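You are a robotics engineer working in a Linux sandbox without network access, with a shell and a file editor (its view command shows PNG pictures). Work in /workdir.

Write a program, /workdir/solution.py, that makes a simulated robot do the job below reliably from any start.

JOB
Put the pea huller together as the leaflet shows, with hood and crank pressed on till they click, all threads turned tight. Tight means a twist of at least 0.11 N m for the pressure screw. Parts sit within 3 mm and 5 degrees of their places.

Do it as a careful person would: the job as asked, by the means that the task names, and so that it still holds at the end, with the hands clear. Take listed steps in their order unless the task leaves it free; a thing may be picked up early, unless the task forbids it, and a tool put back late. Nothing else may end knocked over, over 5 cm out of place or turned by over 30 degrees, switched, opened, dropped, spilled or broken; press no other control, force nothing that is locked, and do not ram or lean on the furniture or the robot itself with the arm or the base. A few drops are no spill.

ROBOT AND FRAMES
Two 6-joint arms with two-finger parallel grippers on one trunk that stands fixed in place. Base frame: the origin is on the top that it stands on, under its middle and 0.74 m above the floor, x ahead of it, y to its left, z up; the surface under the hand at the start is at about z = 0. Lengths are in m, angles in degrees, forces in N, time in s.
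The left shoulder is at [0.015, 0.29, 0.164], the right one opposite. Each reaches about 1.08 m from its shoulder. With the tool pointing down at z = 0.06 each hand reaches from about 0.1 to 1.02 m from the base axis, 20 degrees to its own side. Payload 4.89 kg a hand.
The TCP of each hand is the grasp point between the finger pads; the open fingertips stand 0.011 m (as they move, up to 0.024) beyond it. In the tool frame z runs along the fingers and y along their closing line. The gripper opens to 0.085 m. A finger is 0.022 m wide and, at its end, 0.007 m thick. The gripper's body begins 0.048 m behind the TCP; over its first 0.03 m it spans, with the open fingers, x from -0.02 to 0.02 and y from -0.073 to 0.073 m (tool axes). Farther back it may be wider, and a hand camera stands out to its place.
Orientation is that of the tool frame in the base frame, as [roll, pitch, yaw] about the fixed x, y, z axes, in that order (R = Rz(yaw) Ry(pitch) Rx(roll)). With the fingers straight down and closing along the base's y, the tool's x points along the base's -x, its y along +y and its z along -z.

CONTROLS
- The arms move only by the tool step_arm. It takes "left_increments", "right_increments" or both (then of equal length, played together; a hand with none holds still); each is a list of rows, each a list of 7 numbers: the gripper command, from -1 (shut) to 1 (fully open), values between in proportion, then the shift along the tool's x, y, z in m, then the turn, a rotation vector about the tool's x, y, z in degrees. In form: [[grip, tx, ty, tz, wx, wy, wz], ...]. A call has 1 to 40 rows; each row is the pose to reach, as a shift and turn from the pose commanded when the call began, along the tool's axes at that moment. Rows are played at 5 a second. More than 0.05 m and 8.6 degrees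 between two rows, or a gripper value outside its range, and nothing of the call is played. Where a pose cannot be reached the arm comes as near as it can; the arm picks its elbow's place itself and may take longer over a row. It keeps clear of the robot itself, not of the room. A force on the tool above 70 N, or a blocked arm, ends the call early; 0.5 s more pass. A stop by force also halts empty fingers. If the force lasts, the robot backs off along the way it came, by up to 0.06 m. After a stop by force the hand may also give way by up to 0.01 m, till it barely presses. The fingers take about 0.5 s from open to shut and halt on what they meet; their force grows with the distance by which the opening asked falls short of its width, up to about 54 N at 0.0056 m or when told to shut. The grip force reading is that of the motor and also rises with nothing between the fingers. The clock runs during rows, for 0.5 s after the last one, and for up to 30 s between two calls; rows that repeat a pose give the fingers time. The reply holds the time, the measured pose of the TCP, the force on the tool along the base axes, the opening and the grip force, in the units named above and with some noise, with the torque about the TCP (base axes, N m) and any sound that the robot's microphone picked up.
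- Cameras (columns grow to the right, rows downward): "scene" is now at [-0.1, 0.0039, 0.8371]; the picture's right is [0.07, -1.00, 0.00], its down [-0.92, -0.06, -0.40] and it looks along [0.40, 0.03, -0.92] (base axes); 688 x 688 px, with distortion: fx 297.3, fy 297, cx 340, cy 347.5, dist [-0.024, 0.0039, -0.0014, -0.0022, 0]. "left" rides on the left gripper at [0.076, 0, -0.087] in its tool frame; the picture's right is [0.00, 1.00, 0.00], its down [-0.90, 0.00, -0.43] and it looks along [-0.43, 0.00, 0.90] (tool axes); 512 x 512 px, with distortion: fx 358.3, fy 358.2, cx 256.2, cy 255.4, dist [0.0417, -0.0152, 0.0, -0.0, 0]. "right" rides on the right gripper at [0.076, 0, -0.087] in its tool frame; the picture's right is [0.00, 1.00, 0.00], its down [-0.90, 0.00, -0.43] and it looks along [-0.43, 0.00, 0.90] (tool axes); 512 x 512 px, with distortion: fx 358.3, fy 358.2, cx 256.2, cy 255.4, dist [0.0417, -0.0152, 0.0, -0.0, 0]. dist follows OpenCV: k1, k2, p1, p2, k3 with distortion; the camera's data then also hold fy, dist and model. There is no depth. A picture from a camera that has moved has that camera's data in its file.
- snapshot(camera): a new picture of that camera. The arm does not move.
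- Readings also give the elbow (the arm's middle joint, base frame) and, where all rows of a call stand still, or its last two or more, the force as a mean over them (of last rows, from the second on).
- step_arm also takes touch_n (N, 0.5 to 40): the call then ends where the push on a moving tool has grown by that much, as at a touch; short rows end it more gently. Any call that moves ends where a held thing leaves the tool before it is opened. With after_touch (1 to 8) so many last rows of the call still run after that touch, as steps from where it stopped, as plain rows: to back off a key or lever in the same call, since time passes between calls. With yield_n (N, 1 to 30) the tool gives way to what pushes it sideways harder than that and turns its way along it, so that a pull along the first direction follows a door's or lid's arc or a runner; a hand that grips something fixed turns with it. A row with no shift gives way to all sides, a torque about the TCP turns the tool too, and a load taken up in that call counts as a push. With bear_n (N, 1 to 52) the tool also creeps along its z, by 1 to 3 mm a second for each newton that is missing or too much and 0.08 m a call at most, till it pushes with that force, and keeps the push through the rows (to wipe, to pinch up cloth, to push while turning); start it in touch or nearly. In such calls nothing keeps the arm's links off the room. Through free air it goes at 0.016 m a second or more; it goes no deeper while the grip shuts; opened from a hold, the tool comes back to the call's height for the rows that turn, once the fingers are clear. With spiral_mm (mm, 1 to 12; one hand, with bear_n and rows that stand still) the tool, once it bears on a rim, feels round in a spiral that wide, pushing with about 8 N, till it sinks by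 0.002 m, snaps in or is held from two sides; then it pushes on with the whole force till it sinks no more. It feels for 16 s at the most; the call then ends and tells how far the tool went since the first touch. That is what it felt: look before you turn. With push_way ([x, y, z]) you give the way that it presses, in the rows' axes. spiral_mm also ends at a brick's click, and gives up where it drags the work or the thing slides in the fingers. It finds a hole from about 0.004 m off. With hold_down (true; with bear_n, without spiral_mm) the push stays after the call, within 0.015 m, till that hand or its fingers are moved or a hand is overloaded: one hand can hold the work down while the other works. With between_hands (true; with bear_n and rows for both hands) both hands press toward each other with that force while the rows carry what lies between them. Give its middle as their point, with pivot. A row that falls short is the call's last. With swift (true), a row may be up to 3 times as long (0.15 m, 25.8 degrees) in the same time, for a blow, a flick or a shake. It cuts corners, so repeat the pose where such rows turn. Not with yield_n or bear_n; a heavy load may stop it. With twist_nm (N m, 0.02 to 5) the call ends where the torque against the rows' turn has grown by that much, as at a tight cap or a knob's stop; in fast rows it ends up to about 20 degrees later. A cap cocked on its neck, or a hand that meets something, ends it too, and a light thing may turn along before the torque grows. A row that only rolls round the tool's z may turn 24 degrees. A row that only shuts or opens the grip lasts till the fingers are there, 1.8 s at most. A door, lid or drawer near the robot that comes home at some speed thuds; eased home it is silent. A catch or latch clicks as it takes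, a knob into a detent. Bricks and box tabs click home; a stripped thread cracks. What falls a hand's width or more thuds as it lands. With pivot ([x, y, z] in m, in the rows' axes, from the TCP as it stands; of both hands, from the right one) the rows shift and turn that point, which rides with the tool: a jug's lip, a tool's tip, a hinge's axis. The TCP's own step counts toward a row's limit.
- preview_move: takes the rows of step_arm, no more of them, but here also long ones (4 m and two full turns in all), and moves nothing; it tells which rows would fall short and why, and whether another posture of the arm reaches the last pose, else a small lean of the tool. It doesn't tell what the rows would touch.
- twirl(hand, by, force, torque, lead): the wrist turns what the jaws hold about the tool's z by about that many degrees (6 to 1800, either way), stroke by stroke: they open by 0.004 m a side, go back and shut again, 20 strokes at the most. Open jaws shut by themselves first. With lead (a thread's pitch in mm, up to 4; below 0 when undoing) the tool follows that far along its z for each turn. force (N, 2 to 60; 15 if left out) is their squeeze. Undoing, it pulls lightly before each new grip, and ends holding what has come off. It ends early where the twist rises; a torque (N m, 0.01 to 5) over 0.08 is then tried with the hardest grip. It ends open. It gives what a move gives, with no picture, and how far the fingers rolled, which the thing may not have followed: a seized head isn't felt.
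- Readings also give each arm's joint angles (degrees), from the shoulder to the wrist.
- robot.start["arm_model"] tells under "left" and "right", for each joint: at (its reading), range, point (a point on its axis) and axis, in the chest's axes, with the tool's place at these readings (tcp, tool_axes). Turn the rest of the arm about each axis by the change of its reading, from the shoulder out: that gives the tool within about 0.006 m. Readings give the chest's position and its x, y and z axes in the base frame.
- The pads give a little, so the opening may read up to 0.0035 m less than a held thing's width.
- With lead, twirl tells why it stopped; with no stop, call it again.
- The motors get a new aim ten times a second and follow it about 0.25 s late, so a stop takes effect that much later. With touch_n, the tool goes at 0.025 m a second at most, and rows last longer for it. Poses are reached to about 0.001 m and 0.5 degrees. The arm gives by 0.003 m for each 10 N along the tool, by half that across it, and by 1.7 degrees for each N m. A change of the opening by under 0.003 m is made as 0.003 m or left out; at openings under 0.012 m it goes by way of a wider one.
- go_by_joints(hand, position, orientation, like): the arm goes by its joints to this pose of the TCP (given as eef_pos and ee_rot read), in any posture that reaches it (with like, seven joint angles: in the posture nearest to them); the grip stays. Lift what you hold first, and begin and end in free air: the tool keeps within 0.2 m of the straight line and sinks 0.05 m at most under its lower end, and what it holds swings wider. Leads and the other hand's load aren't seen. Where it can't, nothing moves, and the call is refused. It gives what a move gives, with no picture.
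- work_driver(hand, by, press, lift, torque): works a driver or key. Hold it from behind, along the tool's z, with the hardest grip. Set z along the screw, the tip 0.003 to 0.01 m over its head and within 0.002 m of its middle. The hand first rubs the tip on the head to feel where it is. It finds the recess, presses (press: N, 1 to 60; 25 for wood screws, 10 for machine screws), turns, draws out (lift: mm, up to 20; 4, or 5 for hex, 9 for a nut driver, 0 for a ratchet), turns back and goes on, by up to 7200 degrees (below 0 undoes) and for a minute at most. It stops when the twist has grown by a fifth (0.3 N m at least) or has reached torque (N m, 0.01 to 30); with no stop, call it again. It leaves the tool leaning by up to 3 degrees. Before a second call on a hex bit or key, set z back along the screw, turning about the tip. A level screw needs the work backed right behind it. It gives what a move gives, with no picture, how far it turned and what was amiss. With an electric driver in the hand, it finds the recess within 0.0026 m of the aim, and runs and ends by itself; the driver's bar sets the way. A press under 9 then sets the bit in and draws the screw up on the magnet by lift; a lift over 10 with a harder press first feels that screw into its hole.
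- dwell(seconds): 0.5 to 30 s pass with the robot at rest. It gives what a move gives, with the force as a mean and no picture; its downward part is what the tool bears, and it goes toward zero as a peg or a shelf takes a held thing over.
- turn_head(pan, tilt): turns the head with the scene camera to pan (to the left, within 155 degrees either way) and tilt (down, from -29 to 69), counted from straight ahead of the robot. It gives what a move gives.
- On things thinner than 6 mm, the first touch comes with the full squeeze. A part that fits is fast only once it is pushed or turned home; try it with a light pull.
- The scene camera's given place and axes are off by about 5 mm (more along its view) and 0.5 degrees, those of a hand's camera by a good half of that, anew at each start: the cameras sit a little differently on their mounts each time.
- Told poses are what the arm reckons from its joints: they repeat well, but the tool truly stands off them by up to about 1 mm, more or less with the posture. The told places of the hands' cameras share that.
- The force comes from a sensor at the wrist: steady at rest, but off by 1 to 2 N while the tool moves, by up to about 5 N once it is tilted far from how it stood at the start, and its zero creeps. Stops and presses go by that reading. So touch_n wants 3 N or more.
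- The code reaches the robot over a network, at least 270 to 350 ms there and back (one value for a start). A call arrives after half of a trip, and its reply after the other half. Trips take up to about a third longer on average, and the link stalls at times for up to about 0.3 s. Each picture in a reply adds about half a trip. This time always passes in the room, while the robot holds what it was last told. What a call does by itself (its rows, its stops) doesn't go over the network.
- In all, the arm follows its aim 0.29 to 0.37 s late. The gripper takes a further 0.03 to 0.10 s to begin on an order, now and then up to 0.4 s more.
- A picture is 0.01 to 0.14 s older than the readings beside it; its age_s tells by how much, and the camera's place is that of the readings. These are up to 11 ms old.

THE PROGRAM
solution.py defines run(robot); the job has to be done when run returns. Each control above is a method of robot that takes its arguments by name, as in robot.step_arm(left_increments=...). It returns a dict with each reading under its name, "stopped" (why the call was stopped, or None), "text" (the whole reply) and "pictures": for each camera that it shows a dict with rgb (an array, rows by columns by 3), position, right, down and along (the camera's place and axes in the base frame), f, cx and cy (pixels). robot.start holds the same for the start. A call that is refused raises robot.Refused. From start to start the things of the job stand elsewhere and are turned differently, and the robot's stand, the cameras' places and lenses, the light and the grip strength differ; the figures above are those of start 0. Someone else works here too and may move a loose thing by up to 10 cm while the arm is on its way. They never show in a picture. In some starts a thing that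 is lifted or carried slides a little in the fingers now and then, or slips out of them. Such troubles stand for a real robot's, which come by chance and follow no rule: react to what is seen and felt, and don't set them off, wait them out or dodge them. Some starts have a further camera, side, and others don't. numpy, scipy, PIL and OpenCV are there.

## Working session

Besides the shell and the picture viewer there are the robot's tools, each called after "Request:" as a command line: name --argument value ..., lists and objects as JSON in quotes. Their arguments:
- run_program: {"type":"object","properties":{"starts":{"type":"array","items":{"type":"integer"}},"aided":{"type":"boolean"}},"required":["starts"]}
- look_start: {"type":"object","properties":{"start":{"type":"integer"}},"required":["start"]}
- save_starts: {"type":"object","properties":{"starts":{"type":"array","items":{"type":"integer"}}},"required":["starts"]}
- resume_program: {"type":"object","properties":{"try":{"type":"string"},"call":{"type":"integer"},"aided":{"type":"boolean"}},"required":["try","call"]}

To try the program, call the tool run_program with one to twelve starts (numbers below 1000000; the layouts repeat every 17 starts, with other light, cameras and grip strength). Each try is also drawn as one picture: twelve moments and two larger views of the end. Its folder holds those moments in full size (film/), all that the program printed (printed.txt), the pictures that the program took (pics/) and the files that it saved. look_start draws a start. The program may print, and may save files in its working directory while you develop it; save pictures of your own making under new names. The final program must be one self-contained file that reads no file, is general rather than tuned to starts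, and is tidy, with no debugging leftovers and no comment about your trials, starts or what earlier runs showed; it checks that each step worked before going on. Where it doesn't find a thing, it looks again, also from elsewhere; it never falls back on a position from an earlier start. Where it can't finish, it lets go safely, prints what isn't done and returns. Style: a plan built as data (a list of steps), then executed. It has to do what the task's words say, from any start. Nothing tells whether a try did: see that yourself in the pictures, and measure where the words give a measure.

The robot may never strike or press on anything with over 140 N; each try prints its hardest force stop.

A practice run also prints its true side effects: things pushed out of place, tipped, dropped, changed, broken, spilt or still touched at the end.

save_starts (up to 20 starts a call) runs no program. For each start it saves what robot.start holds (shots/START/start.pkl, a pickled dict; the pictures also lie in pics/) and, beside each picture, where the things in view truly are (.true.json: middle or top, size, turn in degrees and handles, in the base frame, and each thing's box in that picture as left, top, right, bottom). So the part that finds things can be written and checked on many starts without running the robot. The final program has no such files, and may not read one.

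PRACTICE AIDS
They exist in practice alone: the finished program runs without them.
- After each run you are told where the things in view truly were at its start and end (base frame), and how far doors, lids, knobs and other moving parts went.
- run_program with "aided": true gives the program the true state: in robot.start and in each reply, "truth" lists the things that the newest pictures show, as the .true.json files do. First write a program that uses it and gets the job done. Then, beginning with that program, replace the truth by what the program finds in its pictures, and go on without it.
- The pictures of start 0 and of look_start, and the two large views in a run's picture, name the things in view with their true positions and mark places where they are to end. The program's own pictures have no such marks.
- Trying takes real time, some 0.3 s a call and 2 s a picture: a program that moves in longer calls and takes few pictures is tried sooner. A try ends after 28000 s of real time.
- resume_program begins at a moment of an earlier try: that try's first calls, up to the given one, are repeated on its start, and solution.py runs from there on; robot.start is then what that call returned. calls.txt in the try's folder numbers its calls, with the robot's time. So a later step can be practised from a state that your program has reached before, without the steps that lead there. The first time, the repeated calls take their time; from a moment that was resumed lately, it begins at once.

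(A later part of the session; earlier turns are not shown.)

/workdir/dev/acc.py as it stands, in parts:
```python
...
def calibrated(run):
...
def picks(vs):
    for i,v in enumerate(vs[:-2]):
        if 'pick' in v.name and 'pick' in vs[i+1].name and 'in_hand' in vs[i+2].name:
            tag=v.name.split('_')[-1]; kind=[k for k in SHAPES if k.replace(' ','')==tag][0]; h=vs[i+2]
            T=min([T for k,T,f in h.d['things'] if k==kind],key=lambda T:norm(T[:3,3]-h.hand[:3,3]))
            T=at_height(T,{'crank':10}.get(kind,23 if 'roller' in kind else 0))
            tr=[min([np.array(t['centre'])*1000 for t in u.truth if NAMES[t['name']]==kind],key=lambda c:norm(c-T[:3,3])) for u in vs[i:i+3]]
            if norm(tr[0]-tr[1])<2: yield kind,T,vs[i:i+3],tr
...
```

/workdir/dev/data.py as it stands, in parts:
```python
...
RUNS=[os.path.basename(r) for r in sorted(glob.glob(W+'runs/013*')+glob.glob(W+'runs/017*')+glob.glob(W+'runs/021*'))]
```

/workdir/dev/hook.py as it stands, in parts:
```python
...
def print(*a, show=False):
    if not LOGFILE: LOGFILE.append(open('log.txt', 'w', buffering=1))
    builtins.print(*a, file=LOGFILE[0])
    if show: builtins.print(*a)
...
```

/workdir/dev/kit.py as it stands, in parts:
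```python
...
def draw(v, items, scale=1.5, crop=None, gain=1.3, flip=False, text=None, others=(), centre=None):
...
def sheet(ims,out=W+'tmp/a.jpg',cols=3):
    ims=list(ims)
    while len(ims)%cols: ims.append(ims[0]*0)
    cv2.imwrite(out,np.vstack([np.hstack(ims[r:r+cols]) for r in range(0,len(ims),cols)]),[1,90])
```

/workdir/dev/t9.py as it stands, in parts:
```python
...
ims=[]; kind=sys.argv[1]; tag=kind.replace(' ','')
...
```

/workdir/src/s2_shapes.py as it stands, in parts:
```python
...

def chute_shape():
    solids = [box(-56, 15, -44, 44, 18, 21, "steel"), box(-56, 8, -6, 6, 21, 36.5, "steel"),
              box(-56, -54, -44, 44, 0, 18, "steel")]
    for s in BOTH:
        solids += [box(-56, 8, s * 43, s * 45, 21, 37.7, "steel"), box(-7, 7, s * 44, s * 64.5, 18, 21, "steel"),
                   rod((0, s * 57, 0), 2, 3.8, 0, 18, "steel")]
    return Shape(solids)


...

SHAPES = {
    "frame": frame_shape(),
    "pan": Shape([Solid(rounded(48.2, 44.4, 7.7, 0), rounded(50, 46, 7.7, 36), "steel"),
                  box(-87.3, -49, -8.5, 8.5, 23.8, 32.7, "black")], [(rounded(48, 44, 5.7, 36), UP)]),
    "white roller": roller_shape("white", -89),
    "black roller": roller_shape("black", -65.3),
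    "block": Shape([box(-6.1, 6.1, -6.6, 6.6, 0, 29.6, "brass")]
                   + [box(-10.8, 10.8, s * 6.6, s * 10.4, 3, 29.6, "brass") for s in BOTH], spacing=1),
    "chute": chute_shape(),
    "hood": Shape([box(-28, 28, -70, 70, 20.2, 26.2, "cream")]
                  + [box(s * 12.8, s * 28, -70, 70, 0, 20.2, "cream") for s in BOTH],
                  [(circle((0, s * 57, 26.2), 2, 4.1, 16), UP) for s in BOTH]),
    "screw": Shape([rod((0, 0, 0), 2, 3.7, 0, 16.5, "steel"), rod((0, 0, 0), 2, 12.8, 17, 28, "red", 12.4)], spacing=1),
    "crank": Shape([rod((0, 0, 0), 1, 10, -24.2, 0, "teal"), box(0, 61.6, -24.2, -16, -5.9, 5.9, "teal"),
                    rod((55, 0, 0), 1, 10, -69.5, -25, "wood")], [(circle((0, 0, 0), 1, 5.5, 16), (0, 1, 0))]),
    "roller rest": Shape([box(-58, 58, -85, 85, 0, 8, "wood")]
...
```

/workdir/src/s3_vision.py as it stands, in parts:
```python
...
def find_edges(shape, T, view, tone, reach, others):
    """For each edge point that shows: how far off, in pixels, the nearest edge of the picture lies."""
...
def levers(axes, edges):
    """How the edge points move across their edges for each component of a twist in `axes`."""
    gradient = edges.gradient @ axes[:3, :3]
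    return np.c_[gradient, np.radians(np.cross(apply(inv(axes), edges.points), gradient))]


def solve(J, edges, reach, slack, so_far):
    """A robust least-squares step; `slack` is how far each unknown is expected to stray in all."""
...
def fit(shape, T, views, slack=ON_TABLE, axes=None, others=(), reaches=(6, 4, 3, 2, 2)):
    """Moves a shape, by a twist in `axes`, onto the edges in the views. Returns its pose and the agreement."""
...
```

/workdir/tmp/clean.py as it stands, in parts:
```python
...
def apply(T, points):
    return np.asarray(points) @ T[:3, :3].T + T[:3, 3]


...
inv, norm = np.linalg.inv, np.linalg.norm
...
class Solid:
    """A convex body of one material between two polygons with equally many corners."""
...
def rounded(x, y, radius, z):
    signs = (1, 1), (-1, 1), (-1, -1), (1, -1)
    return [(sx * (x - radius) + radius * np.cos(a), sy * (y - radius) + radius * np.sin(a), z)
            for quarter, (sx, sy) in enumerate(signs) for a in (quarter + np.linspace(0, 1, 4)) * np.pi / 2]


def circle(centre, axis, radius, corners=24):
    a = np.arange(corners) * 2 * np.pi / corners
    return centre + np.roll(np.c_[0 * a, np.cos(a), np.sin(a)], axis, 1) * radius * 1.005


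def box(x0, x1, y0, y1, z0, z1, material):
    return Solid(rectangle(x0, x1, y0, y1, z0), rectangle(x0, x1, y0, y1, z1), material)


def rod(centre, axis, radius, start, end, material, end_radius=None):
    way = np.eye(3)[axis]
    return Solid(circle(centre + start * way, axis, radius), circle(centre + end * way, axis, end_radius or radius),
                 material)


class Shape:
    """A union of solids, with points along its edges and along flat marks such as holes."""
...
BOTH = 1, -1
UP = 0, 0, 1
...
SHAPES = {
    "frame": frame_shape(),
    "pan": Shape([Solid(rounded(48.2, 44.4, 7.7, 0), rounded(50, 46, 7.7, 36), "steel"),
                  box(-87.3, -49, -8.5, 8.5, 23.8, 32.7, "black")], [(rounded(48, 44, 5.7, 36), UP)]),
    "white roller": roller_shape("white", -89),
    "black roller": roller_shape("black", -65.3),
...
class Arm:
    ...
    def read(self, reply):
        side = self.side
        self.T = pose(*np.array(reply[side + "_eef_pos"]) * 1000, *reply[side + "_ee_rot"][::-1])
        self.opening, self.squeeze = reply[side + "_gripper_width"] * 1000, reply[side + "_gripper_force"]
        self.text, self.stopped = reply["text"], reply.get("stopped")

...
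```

```bash
cd /workdir; cat dev/aided.py dev/hook.py dev/data.py dev/acc.py dev/kit.py dev/lg.sh
```

```text
def truth_pose(t, rest=None):
    kind = NAMES[t['name']]; c = np.array(t['centre']) * 1000; yaw = t['yaw']
    yaw += {'crank': 0, 'screw holder': 0, 'screw': 0}.get(kind, 90)
    if 'roller' in kind and kind != 'roller rest': yaw = rest if rest is not None else 0
    return kind, pose(*c, yaw) @ pose(*-SHAPES[kind].centre)
def find_frame(self):
    if not self.things:
        best = None
        for v in self.views:
            t = v.tone; mask = (t[..., 1] < -0.35).astype(np.uint8)
            pts = np.array([[x, y, 0.] for x in range(-120, 45, 8) for y in range(-70, 71, 10)])
            for x in range(140, 380, 6):
                for y in range(-200, 200, 6):
                    uv = v.project(pts + (x, y, 8)).round().astype(int); ok = np.all((uv >= 0) & (uv < 512), 1)
                    s = mask[uv[ok, 1], uv[ok, 0]].sum() - 1e-3 * x
                    if best is None or s > best[0]: best = s, x, y
        cands = [fit(SHAPES['frame'], pose(best[1] + dx, best[2] + dy), self.views, reaches=(10, 8, 6, 4, 3, 2, 2)) for dx in (-10, 0, 10) for dy in (-8, 8)]
        self.things.append(Thing('frame', max(cands, key=lambda c: c[1])[0])); self.things[0].fitted = True
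    return self.things[0]
def take_stock(self):
    seen = {(t['name'], tuple(t['centre'])): t for v in self.views for t in v.truth}
    rest = [t['yaw'] + 90 for t in seen.values() if t['name'] == 'roller rest']
    for t in seen.values():
        kind, T = truth_pose(t, rest[0] if rest else None)
        if not any(x.kind == kind and apart(x.T, T)[0] < 15 for x in self.things): self.things.append(Thing(kind, T))
    print('stock', [(x.kind, x.T[:3, 3]) for x in self.things])
def find(self, kind):
    return next(x for x in self.things if x.kind == kind and not x.fitted)
def relocate(self, part, view):
    c = [truth_pose(t, bearing(part.T[:2, 0]))[1] for t in view.truth if NAMES[t['name']] == part.kind]
    T = min(c, key=lambda T: apart(T, part.T)[0])
    if apart(T, part.T)[0] > 4: print('!! MOVED', part.kind, part.T[:3, 3], T[:3, 3]); part.T = T
    slack = (20, 20, 0, 0, 0, 0 if part.kind == 'screw' else 20)
    part.T, ag = fit(part.shape, part.T, [view], slack, others=self.bodies(part))
Job.find_frame, Job.take_stock, Job.find, Job.relocate = find_frame, take_stock, find, relocate
_perform = Job.perform
def perform(self, step):
    for attempt in range(6):
        part = self.find(step.kind)
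        try:
            _perform(self, step); print('OK', step.kind, show=attempt > 0); return
        except Trouble as e:
            arm = self.arm; at = arm.T[:3, 3]; part.fitted = False
            arm.asked_opening = min(arm.opening + 20, 85); arm.play(line(arm.T, at_height(arm.T, max(arm.T[2, 3], self.free_height()))))
            arm.asked_opening = 85; arm.play([arm.aim] * 5)
            LOG['tag'] = 'lost_' + step.kind.replace(' ', ''); v = self.look()
            c = [t for t in v.truth if NAMES[t['name']] == step.kind and not any(x is not part and x.kind == step.kind and norm(apply(x.T, x.shape.centre) - np.array(t['centre']) * 1000) < 6 for x in self.things)]
            print('LOST', step.kind, str(e)[-90:].split(';')[0], 'tcp', at, [(np.array(t['centre']) * 1000, t['yaw'], t['tilt'], t['foot_top_z']) for t in c], show=True)
            t = c[0] if c else None
            if t:
                for look in (0, 90):
                    U = tool(*np.array(t['centre'][:2]) * 1000, 230, look + 15) @ pose(-20, 0, 0)
                    if arm.can_follow(arm.route(arm.aim, U, self.free_height())): self.visit(U)
            if t and t['foot_top_z'][0] < 0.001 and t['tilt'] < 3 and 'roller' not in step.kind or t and 'roller' in step.kind and abs(t['centre'][2] - 0.023) < 0.002:
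                part.T = truth_pose(t, bearing(part.T[:2, 0]))[1]
            else:
                part.T = pose(2000); part.fitted = True; return
Job.perform = perform


# ======== development hooks
import pickle, time, traceback
np.set_printoptions(precision=1, suppress=True, linewidth=200)
LOG = {'n': 0, 'truth': [], 'all': {}, 'tag': 'survey', 'job': None, 't0': time.time()}
NAMES = {'pea pan': 'pan', 'white drive roller': 'white roller', 'black rubber roller': 'black roller', 'bearing block': 'block', 'feed chute': 'chute',
         'huller hood': 'hood', 'pressure screw': 'screw', 'huller crank': 'crank', 'huller leaflet': 'leaflet', 'roller rest': 'roller rest', 'screw holder': 'screw holder'}
import builtins
LOGFILE = []
def print(*a, show=False):
    if not LOGFILE: LOGFILE.append(open('log.txt', 'w', buffering=1))
    builtins.print(*a, file=LOGFILE[0])
    if show: builtins.print(*a)
class Spy:
    def __init__(s, robot): s.r = robot; s.start = robot.start; s.Refused = robot.Refused; s.calls = 0
    def __getattr__(s, name):
        def call(**kw):
            s.calls += 1
            r = getattr(s.r, name)(**kw)
            if name == 'snapshot':
                LOG['truth'] = r.get('truth') or []; LOG['pic'] = r['pictures'][kw['camera']]
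            elif name == 'preview_move':
                print(f'[{s.calls}] preview', r['text'][:230].replace('\n', ' '))
            else:
                h = kw.get('hand') or ('left' if 'left_increments' in kw else 'right')
                extra = [l.replace('the force on the tool changed by as much as was asked', 'TOUCH').split('; the commanded')[0][:150] for l in r['text'].split('\n') if not l.startswith(('left_', 'right_', 'clock', 'chest', 'head', 'left joints', 'right joints'))]
                opts = {k: v for k, v in kw.items() if 'increments' not in k and k not in ('hand', 'push_way')}
                print(f"[{s.calls}] {r['clock']:.0f}s {h[0]} n{len(kw.get(h + '_increments', ()))} {opts or ''} {np.array(r[h + '_eef_pos']) * 1000} {np.array(r[h + '_ee_rot'])} F{np.array(r[h + '_wrist_force'])} w{r[h + '_gripper_width'] * 1000:.1f}/{r[h + '_gripper_force']:.0f}", *extra)
            return r
        return call
_look = Arm.look
def look(self):
    v = _look(self); job = LOG['job']; LOG['n'] += 1
    pic = {k: x for k, x in LOG['pic'].items() if k != 'rgb'}
    v.name = name = f"v{LOG['n']:03d}_{LOG['tag']}"
    pickle.dump({'pic': pic, 'png': cv2.imencode('.png', v.rgb)[1], 'truth': LOG['truth'], 'side': self.side, 'hand': self.T, 'opening': self.opening, 'mount': self.mount,
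                 'things': [(t.kind, t.T, t.fitted) for t in job.things], 'frame': job.frames.get(self)}, open(name + '.pkl', 'wb'))
    v.truth = LOG['truth']
    print('  VIEW', name, *[f"{np.array(t['centre']) * 1000} y{t['yaw']:.0f} t{t['tilt']}" for t in v.truth if NAMES[t['name']].replace(' ', '') == name.split('_')[-1]])
    return v
Arm.look = look
def tagged(name):
    f = getattr(Job, name)
    def g(self, *a, **k):
        old = LOG['tag']; kind = next((x.kind for x in a if hasattr(x, 'kind')), '')
        LOG['tag'] = name + ('_' + kind.replace(' ', '') if kind else ''); print('>>', LOG['tag'], f"real {time.time() - LOG['t0']:.0f}")
        try: return f(self, *a, **k)
        finally: LOG['tag'] = old
    setattr(Job, name, g)
for n in ('measure_frame', 'pick', 'in_hand', 'inspect', 'choose', 'bring', 'find', 'recover', 'put_down'):
    if hasattr(Job, n): tagged(n)
_init = Job.__init__
def init(self, robot): LOG['job'] = self; _init(self, robot)
Job.__init__ = init
_fit = fit
def fit(shape, T, views, *a, **k):
    U, ag = _fit(shape, T, views, *a, **k)
    if LOG.get('loud', True): print('  fit', [n for n, s in SHAPES.items() if s is shape], U[:3, 3], f'{bearing(U[:2, 0]):.1f}', 'moved', step_between(T, U), f'agree {ag:.2f}')
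    return U, ag
_run = run
def run(robot):
    try: _run(Spy(robot))
    except Exception: print('EXC', traceback.format_exc()); print('EXC', traceback.format_exc()[-200:], show=True)
    job = LOG['job']
    for a in job.arms: print('mount', a.side, step_between(CAMERA, a.mount), step_between(np.eye(4), job.frames[a]) if a in job.frames else None)
    print('real', round(time.time() - LOG['t0']), 'cpu', round(time.process_time()))
from show import *
NAMES = {'pea pan': 'pan', 'white drive roller': 'white roller', 'black rubber roller': 'black roller', 'bearing block': 'block', 'feed chute': 'chute',
         'huller hood': 'hood', 'pressure screw': 'screw', 'huller crank': 'crank', 'huller leaflet': 'leaflet', 'roller rest': 'roller rest', 'screw holder': 'screw holder'}
def views(run, pat='v*'):
    fs=sorted(glob.glob(f'{W}runs/{run}/v*.pkl')); mounts={}
    for f in fs[::-1]:
        d=pickle.load(open(f,'rb')); mounts.setdefault(d['side'],d['mount'])
        if len(mounts)==2: break
    vs=[load(f) for f in sorted(glob.glob(f'{W}runs/{run}/{pat}.pkl'))]
    for v in vs: v.arm.mount=mounts[v.d['side']]; v.run=run
    return vs
RUNS=[os.path.basename(r) for r in sorted(glob.glob(W+'runs/013*')+glob.glob(W+'runs/017*')+glob.glob(W+'runs/021*'))]
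from data import *
import kit
if 'log' in sys.argv:
    def tone(self):
        t=cv2.transform(np.log(cv2.GaussianBlur(self.rgb.astype(np.float32),(0,0),0.7)+12),OPPONENTS); t[...,0]+=1000; return t*[1,1,1]
    src=open(W+'src/s3_vision.py').read(); a=src.index('def find_edges'); b=src.index('def levers')
    exec(src[a:b].replace(' / profile[..., :1].mean(1)',''),kit.__dict__); View.tone=property(lambda s: np.float32(tone(s)-[1000,0,0]))
def calibrated(run):
    vs=views(run); frames={}
    for side in 'left','right':
        ms=[v for v in vs if 'measure' in v.name and v.d['side']==side]; arm=FakeArm(); arm.mount=CAMERA
        for v in vs:
            if v.d['side']==side: v.arm=arm
        F=[v.d['frame'] for v in vs if v.d['side']==side and v.d['frame'] is not None][-1]
        frames[side],ag=calibrate(arm,F,ms,[])
    return vs,frames
def picks(vs):
    for i,v in enumerate(vs[:-2]):
        if 'pick' in v.name and 'pick' in vs[i+1].name and 'in_hand' in vs[i+2].name:
            tag=v.name.split('_')[-1]; kind=[k for k in SHAPES if k.replace(' ','')==tag][0]; h=vs[i+2]
            T=min([T for k,T,f in h.d['things'] if k==kind],key=lambda T:norm(T[:3,3]-h.hand[:3,3]))
            T=at_height(T,{'crank':10}.get(kind,23 if 'roller' in kind else 0))
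            tr=[min([np.array(t['centre'])*1000 for t in u.truth if NAMES[t['name']]==kind],key=lambda c:norm(c-T[:3,3])) for u in vs[i:i+3]]
            if norm(tr[0]-tr[1])<2: yield kind,T,vs[i:i+3],tr
if __name__=='__main__':
    res={}
    for run in RUNS:
        vs,frames=calibrated(run); off={s:F[:3,3]-np.round(F[:3,3]/10)*10 for s,F in frames.items()}
        print(run,{s:(off[s][:2],step_between(CAMERA,[v for v in vs if v.d['side']==s][0].arm.mount)[:3]) for s in off}) if 'v' in sys.argv else 0
        res.setdefault('frame',[]).extend([o[:2] for o in off.values()])
        for kind,T,(a,b,h),tr in picks(vs):
            sh=SHAPES[kind]; sl=(20,20,0,0,0,0 if kind=='screw' else 20)
            A,ga=fit(sh,T,[a],sl); B,gb=fit(sh,T,[b],sl); R=h.hand[:3,:3]
            H1,g1=fit(sh,B,[h],(2,2,0,0,0,0),h.hand); H,gh=fit(sh,B,[h],(2,2,2,0,3,0),h.hand)
            e=lambda U,c:(apply(U,sh.centre)-c-off[a.d['side']])@R
            res.setdefault(kind,[]).append(np.r_[e(A,tr[0])[:2],e(B,tr[1])[:2],((B-A)[:3,3]@R)[0],((H1-B)[:3,3]@R)[0],step_between(h.hand,H@inv(B)@h.hand)[[0,2,4]],ga,gb,gh])
    print('               A-truth     B-truth     B-A   H1-B  hand x z pitch   agree')
    for k,r in res.items(): print(k.ljust(13),np.mean(r,0),len(r)); print(' '*13,np.std(r,0))
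import sys, os, glob, pickle
W='/workdir/'
exec(''.join(open(W+f'src/{n}.py').read() for n in ('s1_geometry','s2_shapes','s3_vision')+(('s4_finding',) if os.path.exists(W+'src/s4_finding.py') else ())))
np.set_printoptions(precision=2, suppress=True, linewidth=200)
class FakeArm:
    def __init__(s, opening=85): s.opening=opening; s.mount_error=np.eye(4); s.told_mount=CAMERA
def draw(v, items, scale=1.5, crop=None, gain=1.3, flip=False, text=None, others=(), centre=None):
    img=cv2.resize(np.clip(v.rgb[:,:,::-1]*gain,0,255).astype(np.uint8),None,fx=scale,fy=scale,interpolation=cv2.INTER_CUBIC)
    allp=[]
    for k,it in enumerate(items):
        sh,T=it[:2]; col=it[2] if len(it)>2 else (255,0,255)
        idx=sh.outline(apply(inv(T),v.T[:3,3])); P=apply(T,sh.points[idx]); allp.append(v.project(P))
        if sh is not v.fingers: P=P[v.shows(apply(T,sh.points[idx]+0.7*sh.outward[idx]),others)]
        for p in (v.project(P)+0.5)*scale-0.5: cv2.circle(img,(int(round(p[0]*8)),int(round(p[1]*8))),6,col,-1,cv2.LINE_AA,3)
    if crop:
        uv=allp[0] if centre is None else np.array([centre]); c=((uv.min(0)+uv.max(0))/2).clip(0,511)*scale
        img=cv2.getRectSubPix(img,crop,(float(int(c[0]))+0.5,float(int(c[1]))+0.5))
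    if flip: img=np.ascontiguousarray(img[::-1,::-1])
    if text: cv2.putText(img,text,(4,14),0,0.45,(0,255,255),1,cv2.LINE_AA)
    return img
def sheet(ims,out=W+'tmp/a.jpg',cols=3):
    ims=list(ims)
    while len(ims)%cols: ims.append(ims[0]*0)
    cv2.imwrite(out,np.vstack([np.hstack(ims[r:r+cols]) for r in range(0,len(ims),cols)]),[1,90])
#!/bin/bash
# lg.sh run pattern before after
grep -v "^>> find\|^>> choose\|^>> in_hand" /workdir/runs/$1/log.txt | grep -B${3:-10} -A${4:-2} "$2" | cut -c1-${5:-170} | sed 's/stopped in row \([0-9]*\) (\(left\|right\) hand):/stop\1/'
```

```bash
cd /workdir; cat dev/show.py; python3 - <<'E'
import re
s=open('dev/acc.py').read()
s=s.replace("""F=[v.d['frame'] for v in vs if v.d['side']==side and v.d['frame'] is not None][-1]""","""F=[T for k,T,f in vs[-1].d['things'] if k=='frame'][0]""")
open('dev/acc.py','w').write(s)
E
cd dev; (time python3 acc.py > ../tmp/acc_lin.txt) 2>&1 | tail -3 & (python3 acc.py log > ../tmp/acc_log.txt); wait; cat ../tmp/acc_lin.txt ../tmp/acc_log.txt
```

```text
from kit import *
import argparse
def load(f, arms={}):
    d=pickle.load(open(f,'rb')); a=FakeArm(d['opening']); a.T=d['hand']; a.mount=d['mount']; a.side=d['side']
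    pic=dict(d['pic']); pic['rgb']=cv2.imdecode(d['png'],1)
    v=View(pic,a); v.d=d; v.name=os.path.basename(f)[:-4]; v.file=f; v.truth=d['truth']; return v
if __name__=='__main__':
    a=argparse.ArgumentParser(); a.add_argument('files',nargs='+'); a.add_argument('-c',type=int,default=4); a.add_argument('-s',type=float,default=0.9); a.add_argument('-g',type=float,default=1.2); a.add_argument('-n',action='store_true'); a=a.parse_args()
    ims=[]
    for f in a.files:
        v=load(f); ims.append(draw(v,[] if a.n else [(SHAPES[k],T) for k,T,_ in v.d['things']],a.s,gain=a.g,flip=True,text=f.split('/')[-2][:14]+' '+v.name))
    sheet(ims,cols=min(a.c,len(ims)))
real	0m25.137s
user	0m24.133s
sys	0m0.545s
               A-truth     B-truth     B-A   H1-B  hand x z pitch   agree
frame         [-0.32 -0.15] 30
              [0.56 0.64]
white roller  [ 0.52 -0.16  0.55 -0.06  0.03 -0.    0.16  0.43 -0.65  0.81  0.8   0.74] 13
              [0.4  0.28 0.48 0.3  0.41 0.3  0.38 0.83 0.76 0.05 0.04 0.06]
black roller  [ 0.32 -0.27  0.39 -0.27  0.07 -0.25 -0.19  0.13  0.05  0.86  0.86  0.85] 12
              [0.39 0.39 0.57 0.43 0.34 0.31 0.22 0.49 0.67 0.04 0.04 0.05]
block         [-0.26 -0.1  -0.37 -0.14 -0.11 -0.21  0.18 -0.37 -0.4   0.97  0.91  0.86] 22
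              [0.6  0.45 0.72 0.45 0.24 0.25 0.45 0.56 0.41 0.02 0.03 0.06]
chute         [-0.28 -0.32 -0.4  -0.4  -0.12 -0.01  0.68 -1.9   0.36  0.79  0.7   0.79] 11
              [0.33 0.45 0.59 0.57 0.3  0.26 0.3  0.28 0.26 0.03 0.03 0.04]
hood          [ 0.04 -0.21  0.02 -0.29 -0.02  0.1   0.11  0.26 -0.1   0.96  0.95  0.87] 14
              [1.02 0.53 1.14 0.58 0.22 0.28 0.28 0.26 0.11 0.02 0.02 0.04]
screw         [-0.14 -0.14 -0.14 -0.13  0.01 -0.13 -1.26  1.07  1.39  0.86  0.88  0.96] 21
              [0.69 0.91 0.8  0.95 0.25 0.2  0.29 0.35 0.41 0.06 0.06 0.03]
crank         [-1.87 -0.18 -2.04 -0.26 -0.18 -0.25 -0.01 -0.47  0.12  0.91  0.85  0.79] 10
              [0.59 0.37 0.59 0.41 0.29 0.3  0.44 0.28 0.26 0.04 0.04 0.04]
pan           [ 0.69  0.12  0.8   0.15  0.12 -0.04 -0.15  0.15 -0.09  0.92  0.84  0.77] 16
              [0.36 0.41 0.44 0.51 0.23 0.35 0.41 0.37 0.23 0.05 0.08 0.05]
               A-truth     B-truth     B-A   H1-B  hand x z pitch   agree
frame         [-0.34 -0.13] 30
              [0.57 0.65]
white roller  [ 0.5  -0.19  0.6  -0.1   0.1  -0.02  0.09  0.55 -0.73  0.83  0.83  0.72] 13
              [0.38 0.31 0.44 0.3  0.36 0.27 0.25 0.83 0.79 0.02 0.02 0.07]
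black roller  [ 0.51 -0.34  0.55 -0.31  0.04 -0.09 -0.47  0.8  -0.28  0.81  0.8   0.83] 12
              [0.41 0.48 0.72 0.42 0.42 0.34 0.41 0.75 0.81 0.1  0.09 0.05]
block         [-0.18 -0.13 -0.29 -0.17 -0.11 -0.21  0.04 -0.03 -0.62  0.96  0.91  0.87] 22
              [0.62 0.44 0.72 0.49 0.22 0.27 0.55 0.57 0.61 0.03 0.03 0.05]
chute         [-0.23 -0.4  -0.3  -0.42 -0.06  0.02  0.72 -1.89  0.29  0.78  0.74  0.79] 11
              [0.32 0.5  0.6  0.55 0.33 0.26 0.31 0.29 0.24 0.03 0.03 0.04]
hood          [ 0.16 -0.24  0.06 -0.31 -0.1   0.08  0.08  0.14 -0.05  0.95  0.94  0.88] 14
              [1.03 0.55 1.14 0.6  0.2  0.27 0.28 0.31 0.13 0.03 0.02 0.04]
screw         [-0.23 -0.11 -0.18 -0.14  0.05 -0.1  -1.45  1.55  1.25  0.83  0.79  0.95] 21
              [0.66 0.95 0.8  0.99 0.27 0.3  0.47 0.52 0.54 0.08 0.09 0.02]
crank         [-1.77 -0.16 -1.97 -0.33 -0.3  -0.26 -0.11 -0.45  0.27  0.92  0.89  0.81] 10
              [0.62 0.41 0.6  0.45 0.31 0.31 0.44 0.32 0.3  0.03 0.05 0.06]
pan           [ 0.58  0.15  0.73  0.13  0.15  0.07 -0.11  0.25 -0.01  0.94  0.88  0.84] 16
              [0.36 0.38 0.42 0.48 0.24 0.35 0.42 0.37 0.27 0.04 0.07 0.06]
```

```bash
cd /workdir/dev; ls ../runs/021_start10 | head -30 | tr '\n' ' '; python3 show.py -n -c 3 -s 1.0 -g 1.0 ../runs/021_start10/v00[123]*.pkl ../runs/021_start10/v00[89]*.pkl ../runs/021_start10/v010*.pkl
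```

```text
calls.txt film film.png log.txt pics printed.txt solution.py v001_survey.pkl v002_survey.pkl v003_survey.pkl v004_measure_frame.pkl v005_measure_frame.pkl v006_measure_frame.pkl v007_measure_frame.pkl v008_survey.pkl v009_survey.pkl v010_survey.pkl v011_measure_frame.pkl v012_measure_frame.pkl v013_measure_frame.pkl v014_measure_frame.pkl v015_pick_pan.pkl v016_pick_pan.pkl v017_in_hand_pan.pkl v018_in_hand_pan.pkl v019_inspect_pan.pkl v020_pick_whiteroller.pkl v021_pick_whiteroller.pkl v022_in_hand_whiteroller.pkl v023_in_hand_whiteroller.pkl 
```

View /workdir/tmp/a.jpg

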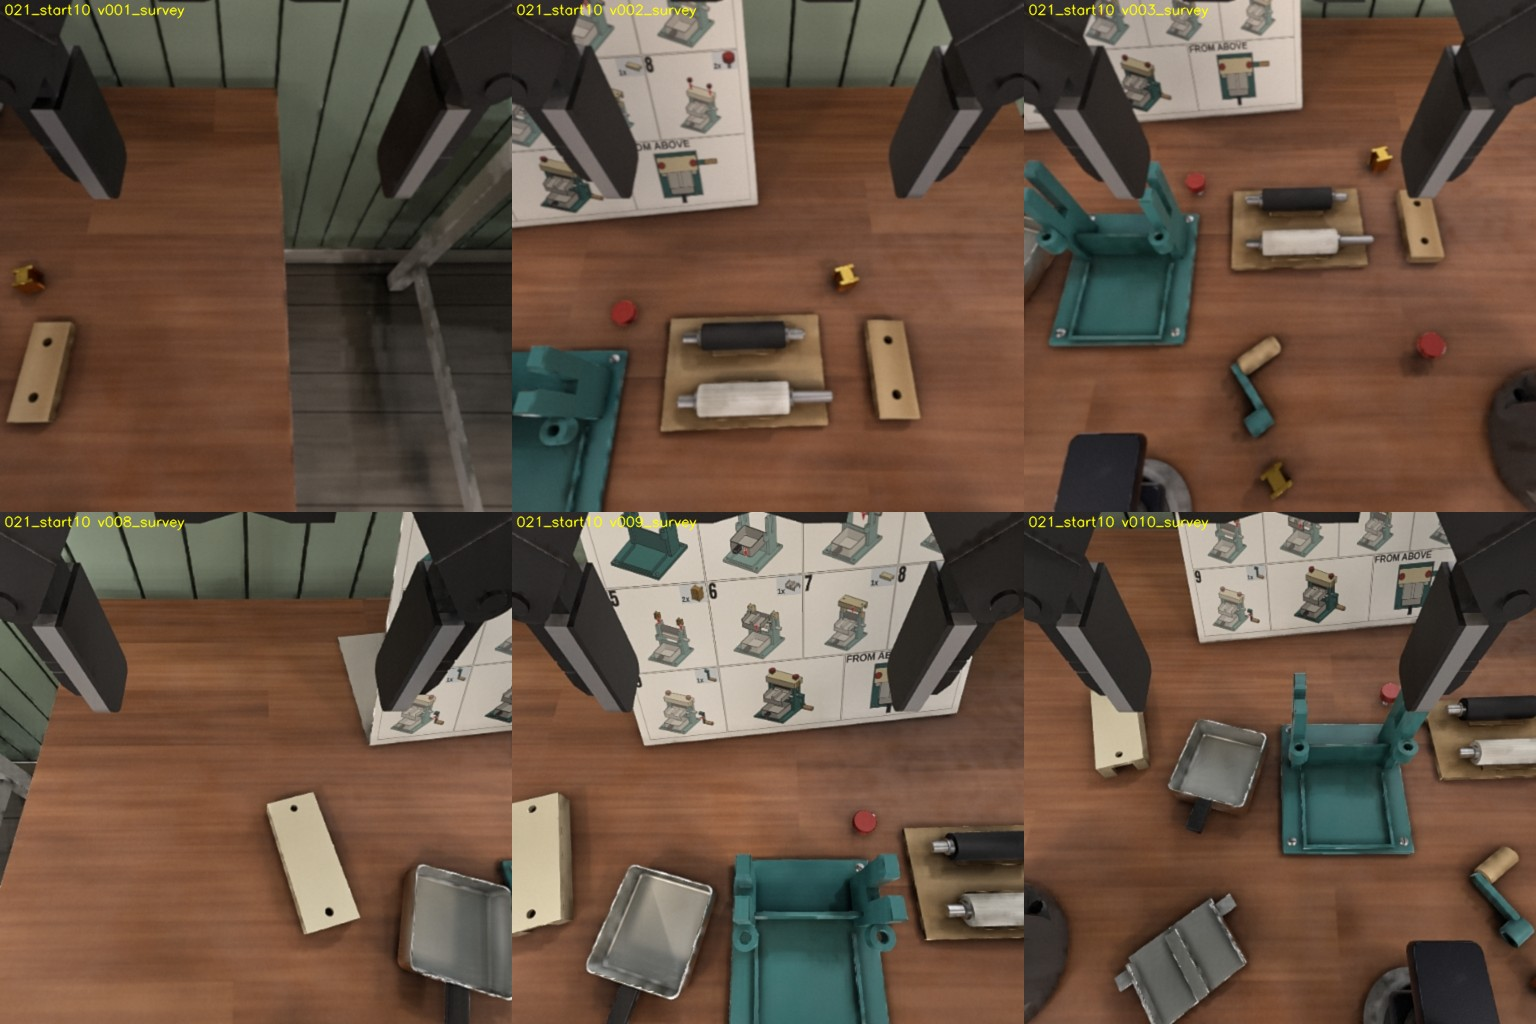

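```bash
cd /workdir/dev; cat t9.py; cat > t10.py <<'E'
from acc import *
kind=sys.argv[1]; ims=[]
for run in sys.argv[3:]:
    vs,frames=calibrated(run)
    for k,T,(a,b,h),tr in picks(vs):
        if k!=kind: continue
        B,g=fit(SHAPES[k],T,[a,b],(20,20,0,0,0,0 if k=='screw' else 20))
        for v in (a,b,h): ims.append(draw(v,[(SHAPES[k],B)],float(sys.argv[2]),crop=(520,440),flip=True,gain=1.3))
        break
sheet(ims)
E
python3 t10.py chute 1.5 021_start11 021_start4
```

```text
from data import *
ims=[]; kind=sys.argv[1]; tag=kind.replace(' ','')
for run in ['021_start10','021_start8','021_start11']:
    vs=views(run,f'v*_pick_{tag}')[:2]+views(run,f'v*_in_hand_{tag}')[:2]
    c=vs[2].d['things']; T=min([T for k,T,f in c if k==kind],key=lambda T:norm(T[:3,3]-vs[2].hand[:3,3]))
    for i,v in enumerate(vs):
        U=T if i<3 else v.hand@inv(vs[2].hand)@T
        ims.append(draw(v,[(SHAPES[kind],U)] if len(sys.argv)>3 else [],float(sys.argv[2])*(1.5,1.15,1,1)[i],crop=(480,440),gain=1.3,flip=True,text=run+v.name,centre=v.project(apply(U,[SHAPES[kind].centre]))[0]))
sheet(ims,cols=4)
```

View /workdir/tmp/a.jpg

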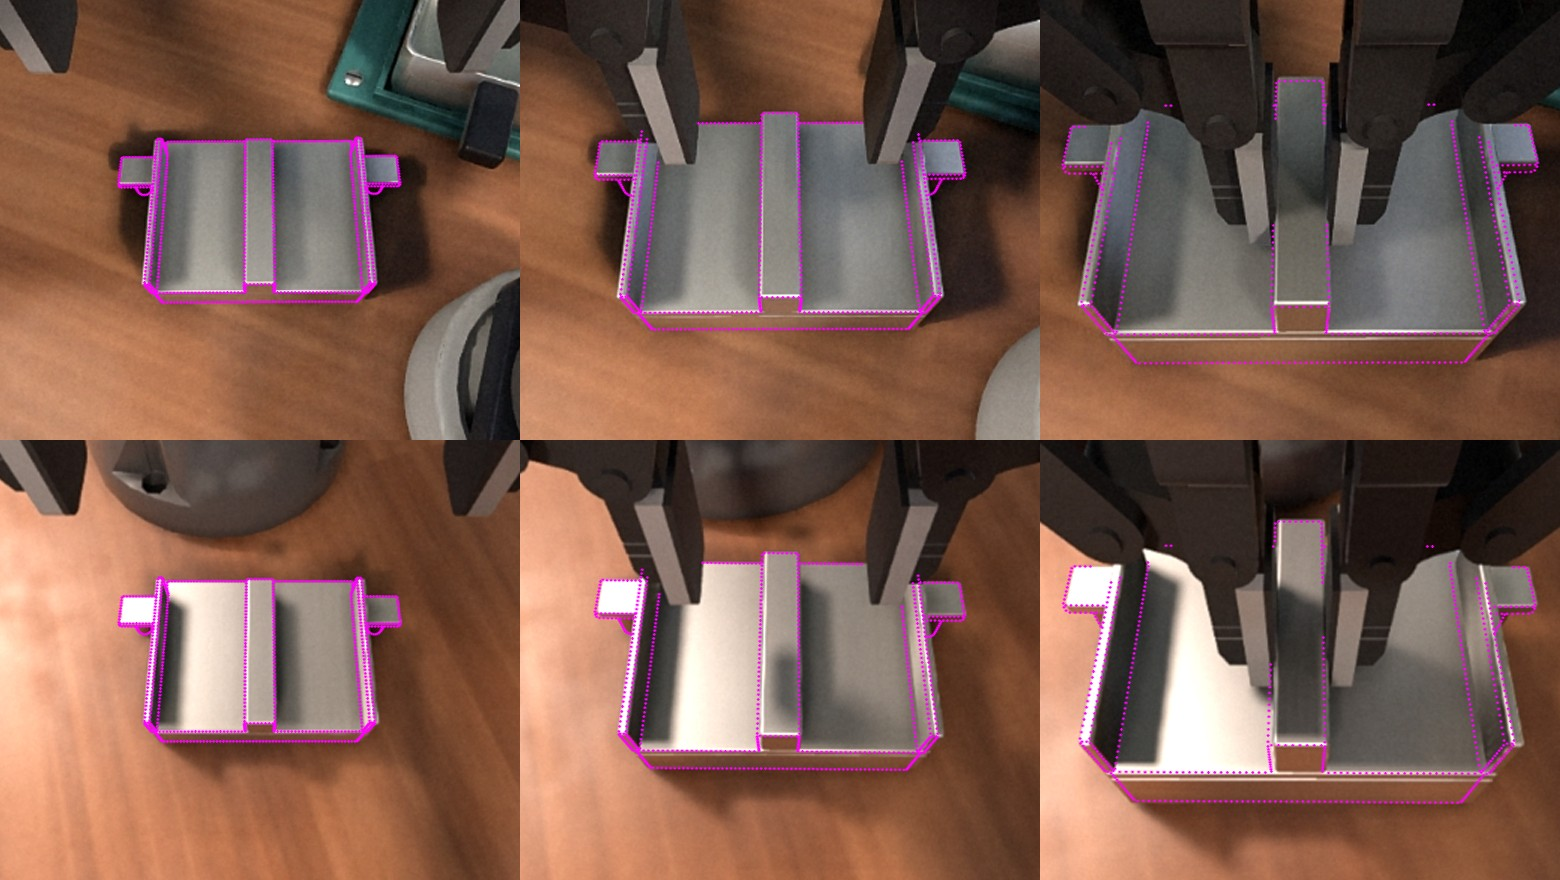

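```bash
cd /workdir/dev; cat > dims.py <<'E'
from acc import *
import kit
from scipy.spatial import cKDTree
def chute(x0=-56,x1=15,w=44,z0=18,z1=21,fx=8,fw=6,fz=36.5,wx=8,wi=43,wo=45,wz=37.7,ex=7,ey=64.5,ez=21,lw=44,pr=3.8,lx=-56,fx0=-56,wx0=-56):
    s_=[box(x0,x1,-w,w,z0,z1,"steel"),box(fx0,fx,-fw,fw,z1,fz,"steel"),box(lx,lx+2,-lw,lw,0,z0,"steel")]
    for s in BOTH: s_+=[box(wx0,wx,s*wi,s*wo,z1,wz,"steel"),box(-ex,ex,s*w,s*ey,z0,ez,"steel"),rod((0,s*57,0),2,pr,0,z0,"steel")]
    return s_,[]
def screw(r=3.7,z0=17,r0=12.8,r1=12.4,z1=28): return [rod((0,0,0),2,r,0,z0-.5,"steel"),rod((0,0,0),2,r0,z0,z1,"red",r1)],[]
def block(wx=6.1,wy=6.6,z=29.6,fx=10.8,fy=10.4,z0=3,fz=29.6): return [box(-wx,wx,-wy,wy,0,z,"brass")]+[box(-fx,fx,s*wy,s*fy,z0,fz,"brass") for s in BOTH],[]
def white(r=5.9,a=-89,b=65.3,cr=9,cy=49,R=15,Y=44.6): return [rod((0,0,0),1,r,a,b,"steel"),rod((0,0,0),1,cr,-cy,cy,"steel"),rod((0,0,0),1,R,-Y,Y,"white")],[]
def black(r=5.9,b=65.3,cr=9,cy=49,R=15,Y=44.6): return white(r,-b,b,cr,cy,R,Y)
def hood(x=28,y=70,z=26.2,z0=20.2,xi=12.8,hr=4.1): return [box(-x,x,-y,y,z0,z,"cream")]+[box(s*xi,s*x,-y,y,0,z0,"cream") for s in BOTH],[(circle((0,s*57,z),2,hr,16),UP) for s in BOTH]
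def crank(r=10,hy=-24.2,ax=61.6,ay0=-24.2,ay1=-16,az=5.9,R=10,y0=-69.5,y1=-25,hr=5.5,L=55): return [rod((0,0,0),1,r,hy,0,"teal"),box(0,ax,ay0,ay1,-az,az,"teal"),rod((L,0,0),1,R,y0,y1,"wood")],[(circle((0,0,0),1,hr,16),(0,1,0))]
def pan(x0=48.2,y0=44.4,x1=50,y1=46,r=7.7,z=36,hx=-87.3,hy=8.5,hz0=23.8,hz1=32.7,t=2,hx1=-49):
    return [Solid(rounded(x0,y0,r,0),rounded(x1,y1,r,z),"steel"),box(hx,hx1,-hy,hy,hz0,hz1,"black")],[(rounded(x1-t,y1-t,r-t,z),UP)]
M={'chute':chute,'screw':screw,'block':block,'white roller':white,'black roller':black,'hood':hood,'crank':crank,'pan':pan}
def ends(solids,marks):
    e=[s.edges[:2] for s in solids]+[(np.array(l,float),np.roll(l,-1,0)) for l,_ in marks]
    return np.vstack([a for a,b in e]),np.vstack([b for a,b in e])
data={}
for run in RUNS:
    vs,frames=calibrated(run)
    for k,T,abh,tr in picks(vs):
        if k in sys.argv[1:] or len(sys.argv)==1: data.setdefault(k,[]).append([T,abh,[v.tone for v in abh]])
for kind,items in data.items():
    f=M[kind]; names=f.__code__.co_varnames[:f.__code__.co_argcount]; p0=np.array(f.__defaults__,float); p=p0.copy()
    for reach in 4,3,3,2,2,2:
        sh=Shape(*f(*p),spacing=1.2); a,b=ends(*f(*p)); d=b-a
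        t=(((sh.points[:,None]-a)*d).sum(2)/(d*d).sum(1)).clip(0,1); e=norm(a+t[...,None]*d-sh.points[:,None],axis=2).argmin(1); t=t[np.arange(len(e)),e][:,None]
        D=[]
        for k in range(len(p)):
            a2,b2=ends(*f(*(p+0.01*np.eye(len(p))[k]))); D.append(((a2[e]*(1-t)+b2[e]*t)-sh.points)/0.01)
        D=np.stack(D,2); tree=cKDTree(sh.points); H=np.eye(len(p))*len(items)*1.0; g=-H@(p-p0); ags=[]
        for it in items:
            T,ag=fit(sh,it[0],it[1],(20,20,0,0,0,0 if kind=='screw' else 20),reaches=(reach,reach)); it[0]=T; ags.append(ag)
            es=[find_edges(sh,T,v,tn,reach,()) for v,tn in zip(it[1],it[2])]
            J=np.vstack([np.c_[levers(T,x)[:,[0,1,5]],np.einsum('ni,nik->nk',x.gradient@T[:3,:3],D[tree.query(apply(inv(T),x.points))[1]])] for x in es])
            o=np.concatenate([x.offset for x in es]); w=np.concatenate([np.minimum(x.contrast/.08,1)**2*x.length for x in es])/(1+(o/(0.5*reach))**2)
            A=J.T@(J*w[:,None]); r=J.T@(w*o); K=A[3:,:3]@inv(A[:3,:3]+np.eye(3)*1e-2); H+=A[3:,3:]-K@A[:3,3:]; g+=r[3:]-K@r[:3]
        p+=1.3*np.linalg.solve(H,g)
    print(kind,f'{np.mean(ags):.2f}',' '.join(f'{n}={x:.1f}({x-y:+.1f})' for n,x,y in zip(names,p,p0)))
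E
time (python3 dims.py chute screw block hood > ../tmp/d1.txt & python3 dims.py 'white roller' 'black roller' crank pan; wait; cat ../tmp/d1.txt)
```

```text
white roller 0.75 r=5.5(-0.4) a=-89.5(-0.5) b=64.5(-0.8) cr=9.1(+0.1) cy=48.4(-0.6) R=15.0(+0.0) Y=44.9(+0.3)
black roller 0.80 r=5.8(-0.1) b=65.2(-0.1) cr=9.0(+0.0) cy=48.9(-0.1) R=15.0(-0.0) Y=44.3(-0.3)
crank 0.84 r=10.0(-0.0) hy=-23.8(+0.4) ax=62.0(+0.4) ay0=-23.6(+0.6) ay1=-16.2(-0.2) az=6.2(+0.3) R=10.1(+0.1) y0=-69.3(+0.2) y1=-26.0(-1.0) hr=5.5(-0.0) L=55.1(+0.1)
pan 0.77 x0=48.2(+0.0) y0=44.4(+0.0) x1=50.1(+0.1) y1=46.1(+0.1) r=7.6(-0.1) z=35.2(-0.8) hx=-87.4(-0.1) hy=8.6(+0.1) hz0=23.8(+0.0) hz1=32.7(-0.0) t=1.2(-0.8) hx1=-49.0(+0.0)
block 0.87 wx=6.1(-0.0) wy=6.9(+0.3) z=29.6(-0.0) fx=11.0(+0.2) fy=10.4(-0.0) z0=3.3(+0.3) fz=29.2(-0.4)
chute 0.86 x0=-56.0(+0.0) x1=14.8(-0.2) w=44.1(+0.1) z0=21.7(+3.7) z1=21.8(+0.8) fx=8.0(+0.0) fw=5.9(-0.1) fz=37.6(+1.1) wx=7.6(-0.4) wi=43.4(+0.4) wo=45.8(+0.8) wz=38.1(+0.4) ex=6.9(-0.1) ey=63.9(-0.6) ez=21.6(+0.6) lw=45.6(+1.6) pr=3.8(+0.0) lx=-55.7(+0.3) fx0=-55.9(+0.1) wx0=-55.4(+0.6)
hood 0.84 x=27.9(-0.1) y=70.1(+0.1) z=26.1(-0.1) z0=20.8(+0.6) xi=13.0(+0.2) hr=4.3(+0.2)
screw 0.84 r=3.6(-0.1) z0=17.0(-0.0) r0=12.7(-0.1) r1=12.1(-0.3) z1=28.1(+0.1)
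real	0m37.092s
user	1m6.871s
sys	0m2.676s
```

```bash
cd /workdir; python3 - <<'E'
s=open('src/s2_shapes.py').read()
a=s.index('def chute_shape'); b=s.index('SHAPES = {')
s=s[:a]+'''def pan_shape():
    (a, b), (c, d) = ([rounded(x - inset, y - inset, 7.7 - inset, z) for inset in (0, 1.4)]
                      for x, y, z in ((48.2, 44.4, 0), (50.1, 46.1, 35.5)))
    walls = [Solid([a[k], a[k - 1], b[k - 1], b[k]], [c[k], c[k - 1], d[k - 1], d[k]], "steel") for k in range(len(a))]
    return Shape(walls + [Solid(a, np.add(a, (0, 0, 2)), "steel"), box(-87.4, -49, -8.6, 8.6, 23.8, 32.7, "black")])


def chute_shape():
    solids = [box(-56, 14.8, -44, 44, 20, 21.8, "steel"), box(-56, 8, -6, 6, 21.8, 37.7, "steel"),
              box(-56, -54, -45.8, 45.8, 0, 20, "steel")]
    for s in BOTH:
        solids += [box(-56, 7.7, s * 43.6, s * 45.8, 20, 38, "steel"), box(-7, 7, s * 44, s * 64, 18, 21.8, "steel"),
                   rod((0, s * 57, 0), 2, 3.8, 0, 18, "steel")]
    return Shape(solids)


def roller_shape(material, stub_end):
    return Shape([rod((0, 0, 0), 1, 5.8, stub_end, 65.1, "steel"), rod((0, 0, 0), 1, 9, -48.8, 48.8, "steel"),
                  rod((0, 0, 0), 1, 15, -44.6, 44.6, material)])


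'''+s[b:]
a=s.index('    "pan": Shape('); b=s.index('    "white roller"')
s=s[:a]+'    "pan": pan_shape(),\n'+s[b:]
s=s.replace('roller_shape("white", -89)','roller_shape("white", -89.4)').replace('roller_shape("black", -65.3)','roller_shape("black", -65.1)')
s=s.replace('box(-6.1, 6.1, -6.6, 6.6, 0, 29.6','box(-6.1, 6.1, -6.8, 6.8, 0, 29.5').replace('box(-10.8, 10.8, s * 6.6, s * 10.4, 3, 29.6','box(-11, 11, s * 6.8, s * 10.4, 3.2, 29.5')
s=s.replace('70, 20.2, 26.2','70, 20.6, 26.1').replace('s * 12.8, s * 28, -70, 70, 0, 20.2','s * 13, s * 28, -70, 70, 0, 20.6').replace('(0, s * 57, 26.2), 2, 4.1','(0, s * 57, 26.1), 2, 4.3')
s=s.replace('2, 12.8, 17, 28, "red", 12.4','2, 12.7, 17, 28, "red", 12.2').replace('3.7, 0, 16.5','3.7, 0, 17')
s=s.replace('10, -24.2, 0, "teal"), box(0, 61.6, -24.2, -16, -5.9, 5.9','10, -23.8, 0, "teal"), box(0, 62, -23.8, -16.2, -6.1, 6.1').replace('-69.5, -25, "wood"','-69.4, -25.8, "wood"')
open('src/s2_shapes.py','w').write(s)
E
cd dev; python3 acc.py; python3 t10.py pan 1.1 021_start11 021_start4
```

```text
               A-truth     B-truth     B-A   H1-B  hand x z pitch   agree
frame         [-0.32 -0.15] 30
              [0.56 0.64]
white roller  [ 0.52 -0.17  0.62 -0.07  0.1  -0.08  0.04  0.3  -0.53  0.84  0.83  0.74] 13
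              [0.44 0.29 0.46 0.3  0.27 0.25 0.28 0.72 0.6  0.04 0.05 0.06]
black roller  [ 0.4  -0.27  0.5  -0.27  0.1  -0.23 -0.16  0.05  0.01  0.86  0.84  0.81] 12
              [0.39 0.39 0.53 0.43 0.36 0.25 0.18 0.49 0.62 0.04 0.03 0.05]
block         [-0.31 -0.1  -0.43 -0.14 -0.12 -0.22 -0.16 -0.01 -0.17  0.97  0.95  0.89] 22
              [0.6  0.45 0.71 0.46 0.24 0.25 0.42 0.52 0.4  0.04 0.02 0.04]
chute         [ 0.   -0.41 -0.08 -0.41 -0.08  0.01  0.02  0.21 -0.25  0.88  0.9   0.86] 11
              [0.34 0.47 0.6  0.49 0.29 0.26 0.26 0.23 0.16 0.04 0.03 0.04]
hood          [ 0.02 -0.21 -0.01 -0.29 -0.02  0.13  0.13  0.14 -0.1   0.96  0.96  0.92] 14
              [1.02 0.53 1.14 0.58 0.22 0.27 0.28 0.28 0.11 0.02 0.02 0.06]
screw         [-0.17 -0.13 -0.12 -0.11  0.04 -0.12 -0.47  0.21  0.77  0.86  0.88  0.96] 21
              [0.67 0.89 0.79 0.94 0.24 0.16 0.27 0.32 0.37 0.06 0.06 0.03]
crank         [-1.77 -0.16 -1.89 -0.22 -0.12 -0.26 -0.11 -0.33  0.14  0.93  0.92  0.88] 10
              [0.62 0.37 0.59 0.42 0.29 0.3  0.44 0.28 0.24 0.02 0.03 0.04]
pan           [ 0.77  0.17  0.91  0.14  0.14 -0.1  -0.1  -0.07 -0.14  0.81  0.87  0.8 ] 16
              [0.38 0.42 0.51 0.53 0.32 0.34 0.42 0.48 0.24 0.07 0.08 0.05]
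```

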